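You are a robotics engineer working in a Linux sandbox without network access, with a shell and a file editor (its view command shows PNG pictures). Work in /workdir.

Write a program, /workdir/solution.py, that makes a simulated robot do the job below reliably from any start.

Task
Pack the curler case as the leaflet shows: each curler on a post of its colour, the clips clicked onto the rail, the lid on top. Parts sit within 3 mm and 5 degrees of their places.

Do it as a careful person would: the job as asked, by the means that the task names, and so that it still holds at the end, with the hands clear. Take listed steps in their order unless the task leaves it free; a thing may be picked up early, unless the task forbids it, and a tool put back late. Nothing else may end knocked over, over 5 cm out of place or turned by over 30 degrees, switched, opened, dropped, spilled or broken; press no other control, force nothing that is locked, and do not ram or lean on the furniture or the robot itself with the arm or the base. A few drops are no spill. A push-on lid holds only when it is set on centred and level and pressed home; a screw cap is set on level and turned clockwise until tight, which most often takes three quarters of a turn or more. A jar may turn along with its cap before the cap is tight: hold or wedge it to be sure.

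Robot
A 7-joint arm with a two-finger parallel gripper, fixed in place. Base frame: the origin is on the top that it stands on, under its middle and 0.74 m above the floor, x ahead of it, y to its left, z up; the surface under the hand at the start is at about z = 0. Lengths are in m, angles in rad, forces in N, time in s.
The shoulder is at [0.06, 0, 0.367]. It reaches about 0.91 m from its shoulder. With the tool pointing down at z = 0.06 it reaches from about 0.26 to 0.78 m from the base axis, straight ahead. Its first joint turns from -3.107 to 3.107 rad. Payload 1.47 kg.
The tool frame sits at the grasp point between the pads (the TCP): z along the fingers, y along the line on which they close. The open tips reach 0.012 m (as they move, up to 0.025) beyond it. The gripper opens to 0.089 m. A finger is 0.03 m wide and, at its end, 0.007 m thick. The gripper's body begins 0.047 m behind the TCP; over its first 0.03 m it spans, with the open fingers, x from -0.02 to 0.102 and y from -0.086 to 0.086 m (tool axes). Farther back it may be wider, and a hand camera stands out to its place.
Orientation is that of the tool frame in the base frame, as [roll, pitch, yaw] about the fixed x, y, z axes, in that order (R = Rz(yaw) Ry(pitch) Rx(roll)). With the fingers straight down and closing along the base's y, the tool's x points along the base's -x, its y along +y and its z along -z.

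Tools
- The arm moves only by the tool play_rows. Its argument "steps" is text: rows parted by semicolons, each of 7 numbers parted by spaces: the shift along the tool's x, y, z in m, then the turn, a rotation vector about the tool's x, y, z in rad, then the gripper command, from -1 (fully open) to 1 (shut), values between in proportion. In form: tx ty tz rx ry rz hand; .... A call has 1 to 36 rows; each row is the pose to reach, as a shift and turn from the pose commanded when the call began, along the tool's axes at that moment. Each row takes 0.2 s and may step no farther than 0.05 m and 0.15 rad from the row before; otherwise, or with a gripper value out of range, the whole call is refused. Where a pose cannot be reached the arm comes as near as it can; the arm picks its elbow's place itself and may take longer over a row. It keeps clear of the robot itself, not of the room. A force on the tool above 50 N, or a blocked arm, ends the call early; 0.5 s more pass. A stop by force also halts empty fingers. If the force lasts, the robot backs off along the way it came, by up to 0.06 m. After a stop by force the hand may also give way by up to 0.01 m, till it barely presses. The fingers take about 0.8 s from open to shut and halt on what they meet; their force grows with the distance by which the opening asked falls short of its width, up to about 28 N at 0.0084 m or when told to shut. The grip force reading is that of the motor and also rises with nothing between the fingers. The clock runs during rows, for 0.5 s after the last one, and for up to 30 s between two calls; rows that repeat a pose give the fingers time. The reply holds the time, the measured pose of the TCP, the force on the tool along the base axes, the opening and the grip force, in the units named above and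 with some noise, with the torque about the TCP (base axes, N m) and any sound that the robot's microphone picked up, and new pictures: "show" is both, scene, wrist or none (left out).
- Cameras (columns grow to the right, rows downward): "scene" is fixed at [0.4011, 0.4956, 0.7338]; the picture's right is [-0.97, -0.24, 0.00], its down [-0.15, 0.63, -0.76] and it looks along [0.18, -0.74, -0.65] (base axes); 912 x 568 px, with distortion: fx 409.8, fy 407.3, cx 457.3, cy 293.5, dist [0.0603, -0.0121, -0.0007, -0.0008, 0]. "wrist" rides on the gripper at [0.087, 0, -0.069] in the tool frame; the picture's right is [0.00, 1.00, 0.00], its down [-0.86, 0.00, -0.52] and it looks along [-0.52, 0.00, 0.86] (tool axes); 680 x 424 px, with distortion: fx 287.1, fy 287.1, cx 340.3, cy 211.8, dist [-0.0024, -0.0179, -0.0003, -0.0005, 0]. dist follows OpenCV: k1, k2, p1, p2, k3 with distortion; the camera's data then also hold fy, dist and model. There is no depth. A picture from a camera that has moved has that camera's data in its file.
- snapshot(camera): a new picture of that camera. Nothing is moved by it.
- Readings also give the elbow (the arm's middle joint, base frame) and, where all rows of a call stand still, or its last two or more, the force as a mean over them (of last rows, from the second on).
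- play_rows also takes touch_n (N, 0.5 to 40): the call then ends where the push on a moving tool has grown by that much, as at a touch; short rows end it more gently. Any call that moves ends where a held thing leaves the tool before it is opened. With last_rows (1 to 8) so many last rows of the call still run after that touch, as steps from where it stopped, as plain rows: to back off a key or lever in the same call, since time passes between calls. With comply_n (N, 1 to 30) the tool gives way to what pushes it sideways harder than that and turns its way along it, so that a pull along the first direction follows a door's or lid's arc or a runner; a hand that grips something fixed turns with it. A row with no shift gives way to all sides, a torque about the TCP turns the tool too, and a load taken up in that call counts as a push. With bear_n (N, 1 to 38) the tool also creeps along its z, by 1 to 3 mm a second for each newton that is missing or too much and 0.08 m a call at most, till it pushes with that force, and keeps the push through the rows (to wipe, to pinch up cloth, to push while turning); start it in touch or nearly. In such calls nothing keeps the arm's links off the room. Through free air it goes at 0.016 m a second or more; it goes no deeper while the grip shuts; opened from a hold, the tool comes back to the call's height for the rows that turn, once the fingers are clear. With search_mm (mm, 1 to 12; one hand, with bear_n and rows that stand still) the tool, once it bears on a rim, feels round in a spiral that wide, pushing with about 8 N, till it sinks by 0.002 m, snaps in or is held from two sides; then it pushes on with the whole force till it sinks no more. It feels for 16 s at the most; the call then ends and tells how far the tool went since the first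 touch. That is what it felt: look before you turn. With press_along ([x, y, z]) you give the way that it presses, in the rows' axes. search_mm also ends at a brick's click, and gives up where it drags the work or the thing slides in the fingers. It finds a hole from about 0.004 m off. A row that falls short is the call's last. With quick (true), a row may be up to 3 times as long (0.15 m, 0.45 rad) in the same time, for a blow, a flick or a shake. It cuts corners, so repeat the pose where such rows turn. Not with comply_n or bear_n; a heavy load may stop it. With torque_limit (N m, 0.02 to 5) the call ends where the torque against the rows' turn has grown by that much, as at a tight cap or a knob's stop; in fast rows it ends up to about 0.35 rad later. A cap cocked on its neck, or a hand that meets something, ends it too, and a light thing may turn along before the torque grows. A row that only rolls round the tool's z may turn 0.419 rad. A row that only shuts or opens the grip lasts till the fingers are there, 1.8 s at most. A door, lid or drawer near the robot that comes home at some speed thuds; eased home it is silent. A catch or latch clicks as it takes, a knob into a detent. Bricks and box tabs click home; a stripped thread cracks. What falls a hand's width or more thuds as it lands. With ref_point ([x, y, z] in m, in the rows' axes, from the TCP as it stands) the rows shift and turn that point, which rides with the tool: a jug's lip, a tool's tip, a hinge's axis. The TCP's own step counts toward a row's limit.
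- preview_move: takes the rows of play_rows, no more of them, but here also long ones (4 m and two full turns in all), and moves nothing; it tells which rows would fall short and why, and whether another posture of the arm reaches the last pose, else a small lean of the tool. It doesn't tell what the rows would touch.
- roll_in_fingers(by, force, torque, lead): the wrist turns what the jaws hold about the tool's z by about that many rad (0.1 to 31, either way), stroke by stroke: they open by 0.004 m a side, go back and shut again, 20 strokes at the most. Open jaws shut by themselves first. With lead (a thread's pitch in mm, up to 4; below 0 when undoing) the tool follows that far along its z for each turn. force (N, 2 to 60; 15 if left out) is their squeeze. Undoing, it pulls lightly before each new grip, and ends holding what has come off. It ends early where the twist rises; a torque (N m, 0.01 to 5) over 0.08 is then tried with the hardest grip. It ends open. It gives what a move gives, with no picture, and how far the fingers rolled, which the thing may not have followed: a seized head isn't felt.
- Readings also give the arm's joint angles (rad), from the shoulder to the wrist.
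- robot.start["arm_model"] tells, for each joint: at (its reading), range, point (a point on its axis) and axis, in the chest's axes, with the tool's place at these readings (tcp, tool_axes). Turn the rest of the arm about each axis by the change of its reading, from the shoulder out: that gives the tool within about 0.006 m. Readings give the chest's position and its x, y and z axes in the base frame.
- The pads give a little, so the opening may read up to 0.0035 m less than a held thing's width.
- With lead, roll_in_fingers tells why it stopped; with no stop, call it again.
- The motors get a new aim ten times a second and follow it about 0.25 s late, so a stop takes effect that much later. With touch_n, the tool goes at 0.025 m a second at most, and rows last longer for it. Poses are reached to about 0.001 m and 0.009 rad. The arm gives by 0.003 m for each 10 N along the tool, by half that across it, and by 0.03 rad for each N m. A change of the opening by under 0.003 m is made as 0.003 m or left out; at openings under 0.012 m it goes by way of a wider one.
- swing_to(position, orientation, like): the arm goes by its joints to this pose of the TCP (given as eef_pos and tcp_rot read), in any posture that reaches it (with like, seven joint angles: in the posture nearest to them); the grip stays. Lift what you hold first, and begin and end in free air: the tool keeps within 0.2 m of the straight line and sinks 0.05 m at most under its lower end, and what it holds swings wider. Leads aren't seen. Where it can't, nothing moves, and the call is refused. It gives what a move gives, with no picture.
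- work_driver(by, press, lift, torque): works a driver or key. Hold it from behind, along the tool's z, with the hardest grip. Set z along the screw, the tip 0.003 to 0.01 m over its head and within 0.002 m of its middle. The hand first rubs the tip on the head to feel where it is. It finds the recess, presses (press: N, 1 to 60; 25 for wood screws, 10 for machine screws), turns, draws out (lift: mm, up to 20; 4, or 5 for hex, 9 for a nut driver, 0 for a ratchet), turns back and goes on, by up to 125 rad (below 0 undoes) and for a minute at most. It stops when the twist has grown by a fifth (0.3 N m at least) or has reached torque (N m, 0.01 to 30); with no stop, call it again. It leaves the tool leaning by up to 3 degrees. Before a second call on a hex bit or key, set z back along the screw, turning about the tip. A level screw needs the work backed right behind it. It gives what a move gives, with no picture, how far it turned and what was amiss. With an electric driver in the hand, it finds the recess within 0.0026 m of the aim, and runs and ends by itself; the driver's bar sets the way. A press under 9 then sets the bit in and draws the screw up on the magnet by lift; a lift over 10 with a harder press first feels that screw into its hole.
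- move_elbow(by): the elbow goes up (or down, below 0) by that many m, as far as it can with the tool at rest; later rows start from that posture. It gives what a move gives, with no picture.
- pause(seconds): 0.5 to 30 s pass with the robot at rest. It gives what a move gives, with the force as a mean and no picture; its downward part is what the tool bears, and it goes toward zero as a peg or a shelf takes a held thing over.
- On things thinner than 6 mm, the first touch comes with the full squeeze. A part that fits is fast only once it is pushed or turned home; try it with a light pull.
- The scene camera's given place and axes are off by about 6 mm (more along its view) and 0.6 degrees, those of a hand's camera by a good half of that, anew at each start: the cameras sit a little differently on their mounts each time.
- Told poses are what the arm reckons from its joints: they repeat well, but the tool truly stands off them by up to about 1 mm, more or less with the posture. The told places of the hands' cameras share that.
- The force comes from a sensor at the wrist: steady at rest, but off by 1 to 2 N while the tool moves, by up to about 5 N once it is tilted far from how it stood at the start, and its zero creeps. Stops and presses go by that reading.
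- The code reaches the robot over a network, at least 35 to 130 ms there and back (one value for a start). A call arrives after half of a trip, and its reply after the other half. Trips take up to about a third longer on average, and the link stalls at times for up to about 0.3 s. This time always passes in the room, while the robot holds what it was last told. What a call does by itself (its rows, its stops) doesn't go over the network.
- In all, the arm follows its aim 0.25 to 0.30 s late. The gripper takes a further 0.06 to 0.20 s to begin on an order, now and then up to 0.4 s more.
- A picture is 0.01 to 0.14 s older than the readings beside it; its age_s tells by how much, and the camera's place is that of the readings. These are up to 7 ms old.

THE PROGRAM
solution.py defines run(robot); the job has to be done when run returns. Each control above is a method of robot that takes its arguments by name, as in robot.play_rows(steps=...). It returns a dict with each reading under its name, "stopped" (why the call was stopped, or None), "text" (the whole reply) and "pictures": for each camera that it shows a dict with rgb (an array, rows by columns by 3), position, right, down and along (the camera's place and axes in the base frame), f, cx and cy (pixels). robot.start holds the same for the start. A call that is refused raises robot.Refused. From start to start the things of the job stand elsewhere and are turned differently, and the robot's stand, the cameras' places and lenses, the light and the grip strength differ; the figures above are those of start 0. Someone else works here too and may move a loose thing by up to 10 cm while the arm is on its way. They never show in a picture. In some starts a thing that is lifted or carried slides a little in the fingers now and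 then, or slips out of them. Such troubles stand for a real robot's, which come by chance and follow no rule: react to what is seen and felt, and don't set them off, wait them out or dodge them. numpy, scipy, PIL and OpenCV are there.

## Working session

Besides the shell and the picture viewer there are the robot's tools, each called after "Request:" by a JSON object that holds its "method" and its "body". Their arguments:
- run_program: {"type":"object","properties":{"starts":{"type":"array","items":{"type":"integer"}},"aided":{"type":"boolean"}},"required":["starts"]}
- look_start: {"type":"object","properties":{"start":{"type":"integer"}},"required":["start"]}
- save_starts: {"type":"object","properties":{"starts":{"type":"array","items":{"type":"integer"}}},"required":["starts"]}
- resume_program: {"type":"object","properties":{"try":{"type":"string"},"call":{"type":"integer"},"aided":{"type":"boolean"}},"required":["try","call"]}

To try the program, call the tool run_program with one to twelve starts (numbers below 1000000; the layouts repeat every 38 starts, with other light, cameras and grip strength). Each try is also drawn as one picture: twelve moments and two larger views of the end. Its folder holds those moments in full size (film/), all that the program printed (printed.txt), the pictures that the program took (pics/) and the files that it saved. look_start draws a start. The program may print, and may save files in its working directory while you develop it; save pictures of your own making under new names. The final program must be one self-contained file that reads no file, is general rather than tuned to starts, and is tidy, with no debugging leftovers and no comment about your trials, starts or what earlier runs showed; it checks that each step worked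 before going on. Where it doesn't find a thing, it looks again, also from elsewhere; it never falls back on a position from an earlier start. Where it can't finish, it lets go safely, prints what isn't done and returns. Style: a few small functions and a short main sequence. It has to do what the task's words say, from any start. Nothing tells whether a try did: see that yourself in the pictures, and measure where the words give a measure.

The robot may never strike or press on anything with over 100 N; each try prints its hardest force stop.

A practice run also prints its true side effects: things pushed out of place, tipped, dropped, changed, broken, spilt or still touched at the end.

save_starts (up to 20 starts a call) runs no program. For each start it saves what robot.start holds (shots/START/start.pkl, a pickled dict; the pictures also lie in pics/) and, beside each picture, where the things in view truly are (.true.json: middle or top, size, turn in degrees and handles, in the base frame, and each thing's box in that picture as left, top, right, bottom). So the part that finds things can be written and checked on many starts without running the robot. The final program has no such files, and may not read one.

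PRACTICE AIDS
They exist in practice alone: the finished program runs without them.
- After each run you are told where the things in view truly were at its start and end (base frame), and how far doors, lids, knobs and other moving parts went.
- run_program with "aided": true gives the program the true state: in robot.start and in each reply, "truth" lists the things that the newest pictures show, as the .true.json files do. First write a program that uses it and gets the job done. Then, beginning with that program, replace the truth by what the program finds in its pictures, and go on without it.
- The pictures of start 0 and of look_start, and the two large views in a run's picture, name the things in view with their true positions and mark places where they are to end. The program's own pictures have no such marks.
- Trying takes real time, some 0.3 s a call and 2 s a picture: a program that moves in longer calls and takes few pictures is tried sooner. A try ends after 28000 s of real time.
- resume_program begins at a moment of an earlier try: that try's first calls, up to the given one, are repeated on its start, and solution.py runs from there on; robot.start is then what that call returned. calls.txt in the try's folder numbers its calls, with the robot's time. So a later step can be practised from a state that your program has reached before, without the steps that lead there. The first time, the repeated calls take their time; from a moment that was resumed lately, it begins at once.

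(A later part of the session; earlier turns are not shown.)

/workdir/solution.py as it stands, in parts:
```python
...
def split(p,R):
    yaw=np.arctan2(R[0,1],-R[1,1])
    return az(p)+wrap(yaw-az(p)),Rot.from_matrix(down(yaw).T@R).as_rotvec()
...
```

Request:
{"method": "run_program", "body": {"starts": [2,5,6,9,12,37], "aided": true}}

```text
start 2: the program ran to its end; ended at 42 s after 27 calls; force stops 0; side effects: none; picture: runs/009_start2/film.png
truly, at the start (base frame, m): large purple curler middle [0.339, 0.114, 0.045], turned 135.0 degrees; large purple curler middle [0.384, -0.033, 0.045], turned 135.0 degrees; large purple curler middle [0.285, -0.036, 0.045], turned 135.0 degrees; medium teal curler middle [0.435, 0.018, 0.045], turned 135.0 degrees; medium teal curler middle [0.288, 0.063, 0.045], turned 135.0 degrees; medium teal curler middle [0.333, -0.084, 0.045], turned 135.0 degrees; small orange curler middle [0.387, 0.066, 0.045], turned 135.0 degrees; small orange curler middle [0.336, 0.015, 0.045], turned 135.0 degrees; small orange curler middle [0.237, 0.012, 0.045], turned 135.0 degrees; curler case lid middle [0.614, -0.373, 0.06], turned 135.0 degrees; pink curler clip middle [0.778, -0.311, 0.031], turned 135.0 degrees; pink curler clip middle [0.737, -0.27, 0.031], turned 135.0 degrees; pink curler clip middle [0.696, -0.229, 0.031], turned 135.0 degrees; pink curler clip middle [0.655, -0.188, 0.031], turned 135.0 degrees
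truly, at the end (base frame, m): large purple curler middle [0.339, 0.114, 0.045], turned 135.0 degrees; large purple curler middle [0.384, -0.033, 0.045], turned 135.0 degrees; large purple curler middle [0.285, -0.036, 0.045], turned 135.0 degrees; medium teal curler middle [0.435, 0.018, 0.045], turned 135.0 degrees; medium teal curler middle [0.288, 0.063, 0.045], turned 135.0 degrees; medium teal curler middle [0.333, -0.084, 0.045], turned 135.0 degrees; small orange curler middle [0.387, 0.066, 0.045], turned 135.0 degrees; small orange curler middle [0.336, 0.015, 0.045], turned 135.0 degrees; small orange curler middle [0.237, 0.012, 0.045], turned 135.0 degrees; curler case lid middle [0.614, -0.373, 0.06], turned 135.0 degrees; pink curler clip middle [0.778, -0.311, 0.031], turned 135.0 degrees; pink curler clip middle [0.737, -0.27, 0.031], turned 135.0 degrees; pink curler clip middle [0.696, -0.229, 0.031], turned 135.0 degrees; pink curler clip middle [0.655, -0.188, 0.031], turned 135.0 degrees; curler case middle [0.474, -0.17, 0.051], turned 135.0 degrees; roller case work board middle [0.474, -0.17, 0.009], turned 135.0 degrees
[0.258, -0.6, 0.34, 2.613, 0.33, 0.681, -0.248]
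[-0.763, 0.22, 0.36, 2.244, -0.122, 0.696, 1.833]
[-0.44, 0.415, 0.337, 2.007, -0.616, 1.044, 2.435]
[-0.808, 0.03, 0.194, 2.731, -1.016, -0.096, 0.82]
[-0.822, 0.028, 0.225, 2.737, -0.939, -0.084, 0.757]
[-0.84, 0.03, 0.244, 2.742, -0.904, -0.096, 0.7]
[-1.84, 1.169, 1.384, 1.986, -0.803, 1.157, -1.445]

start 5: the program ran to its end; ended at 37 s after 27 calls; force stops 0; side effects: none; picture: runs/009_start5/film.png
truly, at the start (base frame, m): large purple curler middle [0.339, 0.114, 0.045], turned 135.0 degrees; large purple curler middle [0.384, -0.033, 0.045], turned 135.0 degrees; large purple curler middle [0.285, -0.036, 0.045], turned 135.0 degrees; medium teal curler middle [0.435, 0.018, 0.045], turned 135.0 degrees; medium teal curler middle [0.288, 0.063, 0.045], turned 135.0 degrees; medium teal curler middle [0.333, -0.084, 0.045], turned 135.0 degrees; small orange curler middle [0.387, 0.066, 0.045], turned 135.0 degrees; small orange curler middle [0.336, 0.015, 0.045], turned 135.0 degrees; small orange curler middle [0.237, 0.012, 0.045], turned 135.0 degrees; curler case lid middle [0.614, -0.373, 0.06], turned 135.0 degrees; pink curler clip middle [0.778, -0.311, 0.031], turned 135.0 degrees; pink curler clip middle [0.737, -0.27, 0.031], turned 135.0 degrees; pink curler clip middle [0.696, -0.229, 0.031], turned 135.0 degrees; pink curler clip middle [0.655, -0.188, 0.031], turned 135.0 degrees; curler case middle [0.474, -0.17, 0.051], turned 135.0 degrees; roller case work board middle [0.474, -0.17, 0.009], turned 135.0 degrees
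truly, at the end (base frame, m): large purple curler middle [0.339, 0.114, 0.045], turned 135.0 degrees; large purple curler middle [0.384, -0.033, 0.045], turned 135.0 degrees; large purple curler middle [0.285, -0.036, 0.045], turned 135.0 degrees; medium teal curler middle [0.435, 0.018, 0.045], turned 135.0 degrees; medium teal curler middle [0.288, 0.063, 0.045], turned 135.0 degrees; medium teal curler middle [0.333, -0.084, 0.045], turned 135.0 degrees; small orange curler middle [0.387, 0.066, 0.045], turned 135.0 degrees; small orange curler middle [0.336, 0.015, 0.045], turned 135.0 degrees; small orange curler middle [0.237, 0.012, 0.045], turned 135.0 degrees; curler case lid middle [0.614, -0.373, 0.06], turned 135.0 degrees; pink curler clip middle [0.778, -0.311, 0.031], turned 135.0 degrees; pink curler clip middle [0.737, -0.27, 0.031], turned 135.0 degrees; pink curler clip middle [0.696, -0.229, 0.031], turned 135.0 degrees; pink curler clip middle [0.655, -0.188, 0.031], turned 135.0 degrees; curler case middle [0.474, -0.17, 0.051], turned 135.0 degrees; roller case work board middle [0.474, -0.17, 0.009], turned 135.0 degrees
[-0.068, -0.6, -0.368, 2.609, -0.354, 0.684, 0.262]
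[-0.236, 0.209, -0.168, 2.248, 0.047, 0.691, 1.712]
[0.065, 0.391, -0.209, 2.033, -0.386, 0.948, 2.278]
[-0.264, 0.019, -0.321, 2.761, -0.826, -0.105, 0.667]
[-0.26, 0.017, -0.311, 2.758, -0.794, -0.086, 0.656]
[-0.269, 0.017, -0.302, 2.763, -0.77, -0.096, 0.614]
[-0.286, 0.026, -0.295, 2.766, -0.77, -0.124, 0.581]

start 6: the program ran to its end; ended at 43 s after 27 calls; force stops 0; side effects: none; picture: runs/009_start6/film.png
truly, at the start (base frame, m): large purple curler middle [0.339, 0.114, 0.045], turned 135.0 degrees; large purple curler middle [0.384, -0.033, 0.045], turned 135.0 degrees; large purple curler middle [0.285, -0.036, 0.045], turned 135.0 degrees; medium teal curler middle [0.435, 0.018, 0.045], turned 135.0 degrees; medium teal curler middle [0.288, 0.063, 0.045], turned 135.0 degrees; medium teal curler middle [0.333, -0.084, 0.045], turned 135.0 degrees; small orange curler middle [0.387, 0.066, 0.045], turned 135.0 degrees; small orange curler middle [0.336, 0.015, 0.045], turned 135.0 degrees; small orange curler middle [0.237, 0.012, 0.045], turned 135.0 degrees; curler case lid middle [0.614, -0.373, 0.06], turned 135.0 degrees; pink curler clip middle [0.778, -0.311, 0.031], turned 135.0 degrees; pink curler clip middle [0.737, -0.27, 0.031], turned 135.0 degrees; pink curler clip middle [0.696, -0.229, 0.031], turned 135.0 degrees; pink curler clip middle [0.655, -0.188, 0.031], turned 135.0 degrees; curler case middle [0.474, -0.17, 0.051], turned 135.0 degrees; roller case work board middle [0.474, -0.17, 0.009], turned 135.0 degrees
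truly, at the end (base frame, m): large purple curler middle [0.339, 0.114, 0.045], turned 135.0 degrees; large purple curler middle [0.384, -0.033, 0.045], turned 135.0 degrees; large purple curler middle [0.285, -0.036, 0.045], turned 135.0 degrees; medium teal curler middle [0.435, 0.018, 0.045], turned 135.0 degrees; medium teal curler middle [0.288, 0.063, 0.045], turned 135.0 degrees; medium teal curler middle [0.333, -0.084, 0.045], turned 135.0 degrees; small orange curler middle [0.387, 0.066, 0.045], turned 135.0 degrees; small orange curler middle [0.336, 0.015, 0.045], turned 135.0 degrees; small orange curler middle [0.237, 0.012, 0.045], turned 135.0 degrees; curler case lid middle [0.614, -0.373, 0.06], turned 135.0 degrees; pink curler clip middle [0.778, -0.311, 0.031], turned 135.0 degrees; pink curler clip middle [0.737, -0.27, 0.031], turned 135.0 degrees; pink curler clip middle [0.696, -0.229, 0.031], turned 135.0 degrees; pink curler clip middle [0.655, -0.188, 0.031], turned 135.0 degrees; curler case middle [0.474, -0.17, 0.051], turned 135.0 degrees; roller case work board middle [0.474, -0.17, 0.009], turned 135.0 degrees
[0.384, -0.604, -0.37, 2.611, -0.363, 0.686, 0.271]
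[-0.086, 0.215, -0.319, 2.251, 0.105, 0.688, 1.67]
[0.248, 0.419, -0.405, 2.032, -0.29, 0.934, 2.21]
[-0.07, 0.016, -0.506, 2.77, -0.77, -0.106, 0.614]
[-0.323, 0.199, -0.08, 2.258, 0.016, 0.679, -0.005]
[-0.503, 0.202, 0.101, 2.255, -0.037, 0.682, -1.714]
[-0.805, 0.393, 0.136, 2.025, 0.412, 0.963, -2.292]

start 9: the program ran to its end; ended at 42 s after 27 calls; force stops 0; side effects: none; picture: runs/009_start9/film.png
truly, at the start (base frame, m): large purple curler middle [0.339, 0.114, 0.045], turned 135.0 degrees; large purple curler middle [0.384, -0.033, 0.045], turned 135.0 degrees; large purple curler middle [0.285, -0.036, 0.045], turned 135.0 degrees; medium teal curler middle [0.435, 0.018, 0.045], turned 135.0 degrees; medium teal curler middle [0.288, 0.063, 0.045], turned 135.0 degrees; medium teal curler middle [0.333, -0.084, 0.045], turned 135.0 degrees; small orange curler middle [0.387, 0.066, 0.045], turned 135.0 degrees; small orange curler middle [0.336, 0.015, 0.045], turned 135.0 degrees; small orange curler middle [0.237, 0.012, 0.045], turned 135.0 degrees; curler case lid middle [0.614, -0.373, 0.06], turned 135.0 degrees; pink curler clip middle [0.778, -0.311, 0.031], turned 135.0 degrees; pink curler clip middle [0.737, -0.27, 0.031], turned 135.0 degrees; pink curler clip middle [0.696, -0.229, 0.031], turned 135.0 degrees; pink curler clip middle [0.655, -0.188, 0.031], turned 135.0 degrees; curler case middle [0.474, -0.17, 0.051], turned 135.0 degrees; roller case work board middle [0.474, -0.17, 0.009], turned 135.0 degrees
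truly, at the end (base frame, m): large purple curler middle [0.339, 0.114, 0.045], turned 135.0 degrees; large purple curler middle [0.384, -0.033, 0.045], turned 135.0 degrees; large purple curler middle [0.285, -0.036, 0.045], turned 135.0 degrees; medium teal curler middle [0.435, 0.018, 0.045], turned 135.0 degrees; medium teal curler middle [0.288, 0.063, 0.045], turned 135.0 degrees; medium teal curler middle [0.333, -0.084, 0.045], turned 135.0 degrees; small orange curler middle [0.387, 0.066, 0.045], turned 135.0 degrees; small orange curler middle [0.336, 0.015, 0.045], turned 135.0 degrees; small orange curler middle [0.237, 0.012, 0.045], turned 135.0 degrees; curler case lid middle [0.614, -0.373, 0.06], turned 135.0 degrees; pink curler clip middle [0.778, -0.311, 0.031], turned 135.0 degrees; pink curler clip middle [0.737, -0.27, 0.031], turned 135.0 degrees; pink curler clip middle [0.696, -0.229, 0.031], turned 135.0 degrees; pink curler clip middle [0.655, -0.188, 0.031], turned 135.0 degrees; curler case middle [0.474, -0.17, 0.051], turned 135.0 degrees; roller case work board middle [0.474, -0.17, 0.009], turned 135.0 degrees
[-0.239, -0.602, 0.377, 2.608, 0.361, 0.688, -0.269]
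[-1.054, 0.26, 0.656, 2.239, -0.241, 0.712, 1.92]
[-0.607, 0.449, 0.525, 1.998, -0.696, 1.091, 2.489]
[-1.061, 0.037, 0.442, 2.721, -1.063, -0.082, 0.86]
[-1.604, 0.616, 1.262, 2.197, -0.771, 0.901, 0.543]
[-1.691, 0.922, 1.438, 2.162, -1.054, 1.133, -1.033]
[-1.847, 1.201, 1.405, 1.986, -0.838, 1.178, -1.428]

start 12: the program ran to its end; ended at 41 s after 27 calls; force stops 0; side effects: none; picture: runs/009_start12/film.png
truly, at the start (base frame, m): large purple curler middle [0.339, 0.114, 0.045], turned 135.0 degrees; large purple curler middle [0.384, -0.033, 0.045], turned 135.0 degrees; large purple curler middle [0.285, -0.036, 0.045], turned 135.0 degrees; medium teal curler middle [0.435, 0.018, 0.045], turned 135.0 degrees; medium teal curler middle [0.288, 0.063, 0.045], turned 135.0 degrees; medium teal curler middle [0.333, -0.084, 0.045], turned 135.0 degrees; small orange curler middle [0.387, 0.066, 0.045], turned 135.0 degrees; small orange curler middle [0.336, 0.015, 0.045], turned 135.0 degrees; small orange curler middle [0.237, 0.012, 0.045], turned 135.0 degrees; curler case lid middle [0.614, -0.373, 0.06], turned 135.0 degrees; pink curler clip middle [0.778, -0.311, 0.031], turned 135.0 degrees; pink curler clip middle [0.737, -0.27, 0.031], turned 135.0 degrees; pink curler clip middle [0.696, -0.229, 0.031], turned 135.0 degrees; pink curler clip middle [0.655, -0.188, 0.031], turned 135.0 degrees; roller case leaflet middle [0.201, -0.36, 0.133], turned 131.0 degrees; curler case middle [0.474, -0.17, 0.051], turned 135.0 degrees
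truly, at the end (base frame, m): large purple curler middle [0.339, 0.114, 0.045], turned 135.0 degrees; large purple curler middle [0.384, -0.033, 0.045], turned 135.0 degrees; large purple curler middle [0.285, -0.036, 0.045], turned 135.0 degrees; medium teal curler middle [0.435, 0.018, 0.045], turned 135.0 degrees; medium teal curler middle [0.288, 0.063, 0.045], turned 135.0 degrees; medium teal curler middle [0.333, -0.084, 0.045], turned 135.0 degrees; small orange curler middle [0.387, 0.066, 0.045], turned 135.0 degrees; small orange curler middle [0.336, 0.015, 0.045], turned 135.0 degrees; small orange curler middle [0.237, 0.012, 0.045], turned 135.0 degrees; curler case lid middle [0.614, -0.373, 0.06], turned 135.0 degrees; pink curler clip middle [0.778, -0.311, 0.031], turned 135.0 degrees; pink curler clip middle [0.737, -0.27, 0.031], turned 135.0 degrees; pink curler clip middle [0.696, -0.229, 0.031], turned 135.0 degrees; pink curler clip middle [0.655, -0.188, 0.031], turned 135.0 degrees; curler case middle [0.474, -0.17, 0.051], turned 135.0 degrees; roller case work board middle [0.474, -0.17, 0.009], turned 135.0 degrees
[-0.695, -0.595, -0.337, 2.609, -0.325, 0.682, 0.239]
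[-0.501, 0.201, 0.096, 2.255, -0.035, 0.682, 1.773]
[-0.175, 0.394, 0.051, 2.012, -0.494, 0.998, 2.347]
[-0.517, 0.026, -0.084, 2.745, -0.915, -0.103, 0.733]
[-0.52, 0.028, -0.066, 2.74, -0.876, -0.089, 0.705]
[-0.531, 0.031, -0.056, 2.744, -0.859, -0.098, 0.672]
[-1.841, 1.155, 1.379, 1.995, -0.794, 1.141, -1.45]

start 37: the program ran to its end; ended at 43 s after 27 calls; force stops 0; side effects: none; picture: runs/009_start37/film.png
truly, at the start (base frame, m): large purple curler middle [0.339, 0.114, 0.045], turned 135.0 degrees; large purple curler middle [0.384, -0.033, 0.045], turned 135.0 degrees; large purple curler middle [0.285, -0.036, 0.045], turned 135.0 degrees; medium teal curler middle [0.435, 0.018, 0.045], turned 135.0 degrees; medium teal curler middle [0.288, 0.063, 0.045], turned 135.0 degrees; medium teal curler middle [0.333, -0.084, 0.045], turned 135.0 degrees; small orange curler middle [0.387, 0.066, 0.045], turned 135.0 degrees; small orange curler middle [0.336, 0.015, 0.045], turned 135.0 degrees; small orange curler middle [0.237, 0.012, 0.045], turned 135.0 degrees; curler case lid middle [0.614, -0.373, 0.06], turned 135.0 degrees; pink curler clip middle [0.778, -0.311, 0.031], turned 135.0 degrees; pink curler clip middle [0.737, -0.27, 0.031], turned 135.0 degrees; pink curler clip middle [0.696, -0.229, 0.031], turned 135.0 degrees; pink curler clip middle [0.655, -0.188, 0.031], turned 135.0 degrees; roller case leaflet middle [0.293, -0.434, 0.133], turned 145.0 degrees; curler case middle [0.474, -0.17, 0.051], turned 135.0 degrees
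truly, at the end (base frame, m): large purple curler middle [0.339, 0.114, 0.045], turned 135.0 degrees; large purple curler middle [0.384, -0.033, 0.045], turned 135.0 degrees; large purple curler middle [0.285, -0.036, 0.045], turned 135.0 degrees; medium teal curler middle [0.435, 0.018, 0.045], turned 135.0 degrees; medium teal curler middle [0.288, 0.063, 0.045], turned 135.0 degrees; medium teal curler middle [0.333, -0.084, 0.045], turned 135.0 degrees; small orange curler middle [0.387, 0.066, 0.045], turned 135.0 degrees; small orange curler middle [0.336, 0.015, 0.045], turned 135.0 degrees; small orange curler middle [0.237, 0.012, 0.045], turned 135.0 degrees; curler case lid middle [0.614, -0.373, 0.06], turned 135.0 degrees; pink curler clip middle [0.778, -0.311, 0.031], turned 135.0 degrees; pink curler clip middle [0.737, -0.27, 0.031], turned 135.0 degrees; pink curler clip middle [0.696, -0.229, 0.031], turned 135.0 degrees; pink curler clip middle [0.655, -0.188, 0.031], turned 135.0 degrees; curler case middle [0.474, -0.17, 0.051], turned 135.0 degrees; roller case work board middle [0.474, -0.17, 0.009], turned 135.0 degrees
[-1.401, -0.606, 0.377, 2.609, 0.36, 0.686, -0.265]
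[-2.396, -0.541, 1.944, 2.203, 0.686, 0.855, 1.26]
[-2.197, -0.88, 1.937, 2.023, 0.489, 0.986, 1.653]
[-2.114, -0.003, 1.667, 2.819, -0.171, -0.117, 0.131]
[-1.37, 0.37, 0.984, 2.229, -0.454, 0.754, 0.325]
[-1.616, 0.63, 1.276, 2.201, -0.794, 0.904, -1.187]
[-1.78, 0.962, 1.26, 2.005, -0.586, 1.035, -1.585]
```

```bash
cd /workdir
mkdir -p dev/src; cat > dev/src/1_parts.py <<'EOF'
"""Pack the curler case: curlers onto the posts of their colour, clips onto the rail, lid on top.

Poses are 4x4 matrices in the base frame; a part's frame has its origin in the middle of its foot.
"""
from dataclasses import dataclass
from itertools import product

import cv2
import numpy as np
from numpy import cos, pi, radians, sin
from numpy.linalg import inv, norm
from scipy.optimize import least_squares
from scipy.spatial import ConvexHull
from scipy.spatial.transform import Rotation


class Trouble(Exception):
    """A step did not work."""


# ---------------------------------------------------------------- geometry

def pose(x=0.0, y=0.0, z=0.0, rx=0.0, ry=0.0, rz=0.0):
    """The pose with this shift and this rotation vector."""
    T = np.eye(4)
    T[:3, :3] = cv2.Rodrigues(np.array([rx, ry, rz], float))[0]
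    T[:3, 3] = x, y, z
    return T


def numbers(T):
    """Shift and rotation vector of a pose."""
    return np.r_[T[:3, 3], Rotation.from_matrix(T[:3, :3]).as_rotvec()]


def apply(T, points):
    return np.asarray(points) @ T[:3, :3].T + T[:3, 3]


def box(xs, ys, zs):
    return np.array(list(product(xs, ys, zs)), float)


def disc(radius, z, n=20):
    a = np.arange(n) * 2 * pi / n
    return np.c_[radius * cos(a), radius * sin(a), np.full(n, z)]


def prism(outline, half_length):
    """An x-z outline drawn out along y."""
    return np.array([(x, y, z) for x, z in outline for y in (-half_length, half_length)])


def wrap(angle):
    return (angle + pi) % (2 * pi) - pi


def tip_depth(opening):
    """How far the finger tips reach beyond the TCP; they swing on links."""
    return np.sqrt(0.0547 ** 2 - (opening / 2 - 0.0094) ** 2) - 0.030


DOWN = pose(rx=pi)


# ---------------------------------------------------------------- the parts' shapes and colours

@dataclass
class Grip:
    tool: np.ndarray        # the tool's pose in the part's frame
    width: float
    cost: float
    packs: bool             # leaves the part's foot free, so that it can be packed


@dataclass(eq=False)
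class Kind:
    name: str
    colour: str
    pieces: list            # convex pieces in that colour
    body: np.ndarray        # corners of the whole part
    rests: list             # ways in which it can rest, upright first
    symmetry: int           # it looks the same after this fraction of a turn about its z
    grips: list
    cap: np.ndarray = None  # outline of a white cap on its top

    @property
    def middle(self):
        return np.concatenate(self.pieces).mean(0)


@dataclass(eq=False)
class Thing:
    kind: Kind
    pose: np.ndarray

    @property
    def middle(self):
        return apply(self.pose, self.kind.middle)

    @property
    def upright(self):
        return self.pose[2, 2] > 0.97


def grip(height, turn, pitch, width, cost, packs=True, beyond=0.0):
    """A grip whose finger tips end at this height on the part's axis, or so far beyond that point."""
    tool = pose(z=height, rz=turn) @ DOWN @ pose(ry=pitch) @ pose(z=beyond - tip_depth(width))
    return Grip(tool, width, cost, packs)


def righting_grips(height, turn, width):
    """Grips from all sides, for a part that has fallen over."""
    return [grip(height, turn, radians(pitch), width, 3 - 200 * beyond, False, beyond)
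            for pitch in range(-180, 180, 15) for beyond in (0.007, 0.001)]


def curler(colour, radius, cap_radius):
    body = np.r_[disc(radius, 0), disc(radius, CURLER_HEIGHT)]
    grips = [grip(0.036, 0, radians(p), 2 * radius + 0.001, abs(p) / 20) for p in (0, -6, -12, -18, 10, 20, 30)]
    grips += righting_grips(0.033, 0, 2 * radius + 0.001)
    return Kind(colour + " curler", colour, [body], body, [pose(), pose(ry=pi / 2), DOWN], 24, grips,
                disc(cap_radius, CURLER_HEIGHT))


def clip():
    leg = [(0.0044, 0), (0.0112, 0), (0.012, 0.008), (0.0084, 0.021), (0.0028, 0.021), (0.0028, 0.003)]
    wing = [(0.004, 0.024), (0.007, 0.024), (0.0108, 0.037), (0.0079, 0.037)]
    pieces = [prism(outline, half) * (side, 1, 1) for outline, half in ((leg, 0.013), (wing, 0.009))
              for side in (1, -1)]
    pieces.append(box((-0.0084, 0.0084), (-0.013, 0.013), (0.021, 0.024)))
    pitches = radians([0, 8, -8, 16, -16, 22, -22, 28, -28, 34, -34])
    grips = [grip(0.0265 + 0.0084 * abs(sin(p)), 0, p, 0.018, 2 * abs(p)) for p in pitches]
    grips += [grip(0.0265, pi / 2, p, 0.0215, 0.5 + 2 * abs(p)) for p in pitches]
    grips += righting_grips(0.014, 0, 0.026) + righting_grips(0.014, pi / 2, 0.024)
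    return Kind("clip", "pink", pieces, np.concatenate(pieces),
                [pose(), pose(ry=radians(92)), pose(rx=pi / 2), DOWN], 2, grips)


def lid():
    handle = box((-0.030, 0.030), (-0.006, 0.006), (0.077, 0.095))
    body = np.r_[box((-0.101, 0.101), (-0.081, 0.081), (0, 0.077)), handle]
    grips = [grip(0.080 + 0.015 * abs(sin(p)), 0, p, 0.014, 3 * abs(p))
             for p in radians([0, 8, -8, 16, -16, 24, -24, 30, -30])]
    return Kind("lid", "purple", [handle], body, [pose()], 2, grips)


HUES = {"purple": (241, 290, 0.29), "teal": (165, 201, 0.38), "orange": (14, 31, 0.48), "pink": (305, 358, 0.24)}
CURLER_HEIGHT = 0.066
PURPLE, TEAL, ORANGE = curler("purple", 0.018, 0.0145), curler("teal", 0.015, 0.0115), curler("orange", 0.012, 0.0085)
CLIP, LID = clip(), lid()
KINDS = PURPLE, TEAL, ORANGE, CLIP, LID

# The case's frame: origin in the middle of its floor, x toward the rail, y toward the purple posts.
POSTS = [(kind, pose(x, y)) for kind, y in ((PURPLE, 0.048), (TEAL, -0.002), (ORANGE, -0.048))
         for x in (-0.068, -0.018, 0.032)]
BAYS = [(CLIP, pose(0.076, y, 0.0095)) for y in (0.051, 0.017, -0.017, -0.051)]
SLOTS = POSTS + BAYS + [(LID, pose())]      # in the leaflet's order
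FLOOR_HEIGHT, POST_HEIGHT = 0.034, 0.044
RING_RADII = {"purple": 0.0123, "teal": 0.0108, "orange": 0.0092}
TRAY = box((-0.106, 0.106), (-0.086, 0.086), (-FLOOR_HEIGHT, 0.009))
RAIL = box((0.069, 0.083), (-0.071, 0.071), (0, 0.030))
BOARD = box((-0.35, 0.35), (-0.16, 0.16), (-FLOOR_HEIGHT - 0.012, -FLOOR_HEIGHT))
EOF
cat > dev/src/2_see.py <<'EOF'


# ---------------------------------------------------------------- seeing

class View:
    """A picture of the hand's camera, sorted into the parts' colours."""

    def __init__(self, picture, mount):
        self.K = np.array([[picture["f"], 0, picture["cx"]],
                           [0, picture.get("fy", picture["f"]), picture["cy"]], [0, 0, 1]])
        self.told = np.eye(4)
        self.told[:3] = np.c_[picture["right"], picture["down"], picture["along"], picture["position"]]
        self.remount(mount)
        rgb = cv2.undistort(np.ascontiguousarray(picture["rgb"]), self.K, np.array(picture.get("dist", [0.0] * 5)))
        rgb = cv2.GaussianBlur(rgb.astype(np.float32), (0, 0), 0.8)
        hue = cv2.cvtColor(rgb / 255, cv2.COLOR_RGB2HSV)[..., 0]
        value = rgb.max(2)
        saturation = (value - rgb.min(2)) / (value + 15)
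        self.masks = {name: (hue > low) & (hue < high) & (saturation > least) & (value > 30)
                      for name, (low, high, least) in HUES.items()}
        self.white = (saturation < 0.2) & (value > 185)
        self.hidden = (value < 48) | np.any(list(self.masks.values()), axis=0)
        self.size = np.array(hue.shape[::-1])

    def remount(self, mount):
        self.camera = self.told @ mount
        self.matrix = self.K @ inv(self.camera)[:3]

    def project(self, points):
        p = np.asarray(points) @ self.matrix[:, :3].T + self.matrix[:, 3]
        return p[..., :2] / np.maximum(p[..., 2:], 0.01)

    def at_height(self, pixel, z):
        ray = self.camera[:3, :3] @ inv(self.K) @ np.r_[pixel, 1]
        return self.camera[:3, 3] + ray * (z - self.camera[2, 3]) / min(ray[2], -0.05)

    def outline(self, points, grow=0):
        """The pixels that a convex body covers."""
        canvas = np.zeros(self.size[::-1], np.uint8)
        cv2.fillConvexPoly(canvas, cv2.convexHull(self.project(points).round().astype(np.int32)), 1)
        return cv2.dilate(canvas, np.ones((2 * grow + 1,) * 2)) > 0


def blobs(mask, least):
    """Middles of the mask's patches, the largest first."""
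    _, _, stats, middles = cv2.connectedComponentsWithStats(mask.astype(np.uint8))
    return [middles[i] for i in 1 + np.argsort(-stats[1:, 4]) if stats[i, 4] >= least]


def spot_case(view):
    """The case's rough pose from the pattern of coloured rings round its posts, or None."""
    seen = {name: np.array([view.at_height(p, FLOOR_HEIGHT + 0.01) for p in blobs(view.masks[name], 8)]).reshape(-1, 3)
            for name in RING_RADII}
    best, most = None, 6
    for orange, purple in product(seen["orange"], seen["purple"]):
        across, middle = purple - orange, (purple + orange) / 2
        if abs(norm(across) - 0.096) < 0.014 and len(seen["teal"]):
            for _, post in POSTS[:3]:
                case = pose(*middle, rz=np.arctan2(-across[0], across[1])) @ pose(-post[0, 3])
                errors = np.array([norm(seen[kind.colour] - (case @ T)[:3, 3], axis=1).min() for kind, T in POSTS])
                votes = np.clip(1 - (errors / 0.02) ** 2, 0, 1).sum()
                if votes > most:
                    best, most = case, votes
    return best


def find_ring(view, colour, T):
    """The pixel in the middle of the ring near pose T, from the arc that its post leaves free; or None."""
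    step, half = 0.00025, 100
    to_world = T @ np.array([[step, 0, -half * step], [0, step, -half * step], [0, 0, 0], [0, 0, 1]])
    flat = cv2.warpPerspective(view.masks[colour].astype(np.float32), view.matrix @ to_world, (2 * half,) * 2,
                               flags=cv2.INTER_LINEAR | cv2.WARP_INVERSE_MAP)
    patches = cv2.findContours((cv2.GaussianBlur(flat, (0, 0), 2) > 0.5).astype(np.uint8),
                               cv2.RETR_EXTERNAL, cv2.CHAIN_APPROX_NONE)[0]
    if not patches:
        return None
    edge = max(patches, key=cv2.contourArea)[:, 0].astype(np.float32)
    centre, radius = cv2.minEnclosingCircle(edge)
    for band in (5, 3, 3):
        arc = edge[abs(norm(edge - centre, axis=1) - radius) < band]
        if len(arc) < 2.8 * radius:
            return None
        a, b, c = np.linalg.lstsq(np.c_[2 * arc, np.ones(len(arc))], (arc ** 2).sum(1), rcond=None)[0]
        centre, radius = (a, b), np.sqrt(c + a * a + b * b)
    if abs(radius * step - RING_RADII[colour]) > 0.0015:
        return None
    return view.project((to_world @ np.r_[centre, 1])[:3])


def calibrate(views, case):
    """The camera's true mount and the case's pose, such that the rings agree in all views."""
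    def unpack(x):
        return pose(*x[:6]), case @ pose(*x[6:9], rz=x[9])

    def misfit(x):
        mount, moved = unpack(x)
        for view in views:
            view.remount(mount)
        errors = [view.project((moved @ T)[:3, 3]) - pixel for view, T, pixel in rings]
        return np.r_[np.ravel(errors), x[:3] / 0.004, x[3:6] / 0.004]

    x = np.zeros(10)
    for _ in range(2):
        rings = [(view, T, find_ring(view, kind.colour, unpack(x)[1] @ T)) for view in views for kind, T in POSTS]
        rings = [ring for ring in rings if ring[2] is not None]
        if len(rings) < 3 * len(views):
            raise Trouble("too few of the case's rings are seen")
        x = least_squares(misfit, x, loss="soft_l1", x_scale=0.001).x
    if np.median(abs(misfit(x))) > 1.5:
        raise Trouble("the views of the case disagree")
    return unpack(x)


class Match:
    """Tells how well a kind of part, at a given pose, explains the views."""

    def __init__(self, kind, views, known=(), screens=()):
        self.kind, self.views, self.layers, self.free = kind, views, [], []
        self.corners = np.concatenate(kind.pieces)
        self.cuts = np.cumsum([len(piece) for piece in kind.pieces])[:-1]
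        for view in views:
            free, hidden = view.masks[kind.colour].copy(), view.hidden.copy()
            for points in known:
                free &= ~view.outline(points, 3)
            for points in screens:
                hidden |= view.outline(points)
            self.free.append(free)
            self.layers.append((np.where(free, 1.0, np.where(hidden, 0.0, -1.0)),
                                view.white * 1.0 - view.masks[kind.colour]))

    def tally(self, T):
        """For each view: pixels for it less pixels against it, pixels against it, and pixels that it covers."""
        corners, rows = apply(T, self.corners), []
        for view, (body, cap) in zip(self.views, self.layers):
            uv = view.project(corners)
            low = np.clip(uv.min(0), 0, view.size).astype(int)
            high = np.clip(uv.max(0) + 2, 0, view.size).astype(int)
            if (high <= low).any():
                rows.append((0, 0, 0))
                continue
            canvas = np.zeros((high - low)[::-1], np.uint8)
            for piece in np.split(((uv - low) * 16).astype(np.int32), self.cuts):
                cv2.fillConvexPoly(canvas, cv2.convexHull(piece), 1, shift=4)
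            if self.kind.cap is not None and T[:3, 2] @ (view.camera[:3, 3] - corners[-1]) > 0:
                rim = (view.project(apply(T, self.kind.cap)) - low) * 16
                cv2.fillConvexPoly(canvas, rim.astype(np.int32), 2, shift=4)
            window = slice(low[1], high[1]), slice(low[0], high[0])
            votes = np.concatenate([body[window][canvas == 1], cap[window][canvas == 2]])
            rows.append((votes.sum(), (votes < 0).sum(), len(votes)))
        return np.array(rows, float)

    def score(self, T):
        return self.tally(T)[:, 0].sum()

    def quality(self, T):
        net, _, area = self.tally(T).sum(0)
        return net / max(area, 1)

    def refine(self, T, freedoms, steps, frame=np.eye(4)):
        """Climb to the best pose nearby. Freedoms: 0 to 2 shift, 3 to 5 turn, along the frame's axes."""
        best = self.score(T)
        reach = 0.7 * norm(np.ptp(self.corners, axis=0)) / 2
        for step in steps:
            for _ in range(8):
                before = best
                for i, sign in product(freedoms, (1, -1)):
                    pivot = frame.copy()
                    pivot[:3, 3] = apply(T, self.corners.mean(0))
                    change = np.eye(6)[i] * sign * (step if i < 3 else step / reach)
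                    trial = pivot @ pose(*change) @ inv(pivot) @ T
                    score = self.score(trial)
                    if score > best:
                        T, best = trial, score
                if best == before:
                    break
        return best, T
EOF
cat > dev/t_cal.py <<'EOF'
import pickle,glob,sys,time
exec(open('src/1_parts.py').read()+open('src/2_see.py').read())
np.set_printoptions(suppress=True,linewidth=150)
def load(s,n): return pickle.load(open(f'../runs/009_start{s}/{n}.pkl','rb'))
TRUE=pose(.474,-.17,.046,rz=radians(135))
M={}
for s in (2,5,6,9,12,37):
    sp=[spot_case(View(load(s,n)['pic'],np.eye(4))) for n in ('w0','w1')]
    print(s,[None if c is None else (numbers(inv(TRUE)@c)*1000).round(0)[[0,1,2,5]] for c in sp])
    V=[View(load(s,f'c{i}')['pic'],np.eye(4)) for i in range(6)]
    m,c=calibrate(V,sp[1]); M[s]=(m,c)
    print('  mount',(numbers(m)*1000).round(1),'case',(numbers(inv(TRUE)@c)*1000).round(1)[[0,1,2,5]])
    for v in V:
        e=[]
        for k,T in POSTS:
            p=find_ring(v,k.colour,c@T)
            if p is not None: e.append(apply(inv(c@T),v.at_height(p,c[2,3]))[:2]*1000)
        print('     ',len(e),np.mean(e,0).round(2),np.std(e,0).round(2),end=';')
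    print()
pickle.dump(M,open('mounts.pkl','wb'))
print([ (lambda c: None if c is None else int(norm(c[:2,3]-TRUE[:2,3])*1000))(spot_case(View(pickle.load(open(f'../shots/{s}/start.pkl','rb'))['pictures']['wrist'],np.eye(4)))) for s in range(38)])
EOF
cd dev; python3 t_cal.py
```

```text
2 [array([-3., -2., -2., -9.]), None]Traceback (most recent call last):
  File "/workdir/dev/t_cal.py", line 11, in <module>
    m,c=calibrate(V,sp[1]); M[s]=(m,c)
        ~~~~~~~~~^^^^^^^^^
  File "<string>", line 267, in calibrate
  File "<string>", line 256, in unpack
ValueError: matmul: Input operand 0 does not have enough dimensions (has 0, gufunc core with signature (n?,k),(k,m?)->(n?,m?) requires 1)
```

```bash
cd /workdir; ls; ls dev dev/src runs; du -sh runs
```

```text
dev
pics
runs
shots
solution.py
start0
dev:
base.py
c0.npy
col.py
fing.py
m.png
m2.png
meas.py
meas2.py
meas3.py
mont.py
src
t_cal.py
vis0.py

dev/src:
1_parts.py
2_see.py

runs:
003_start0
004_start1
005_start1
006_start1
007_start2
007_start3
007_start4
007_start5
008_start5
009_start12
009_start2
009_start37
009_start5
009_start6
009_start9
456M	runs
```

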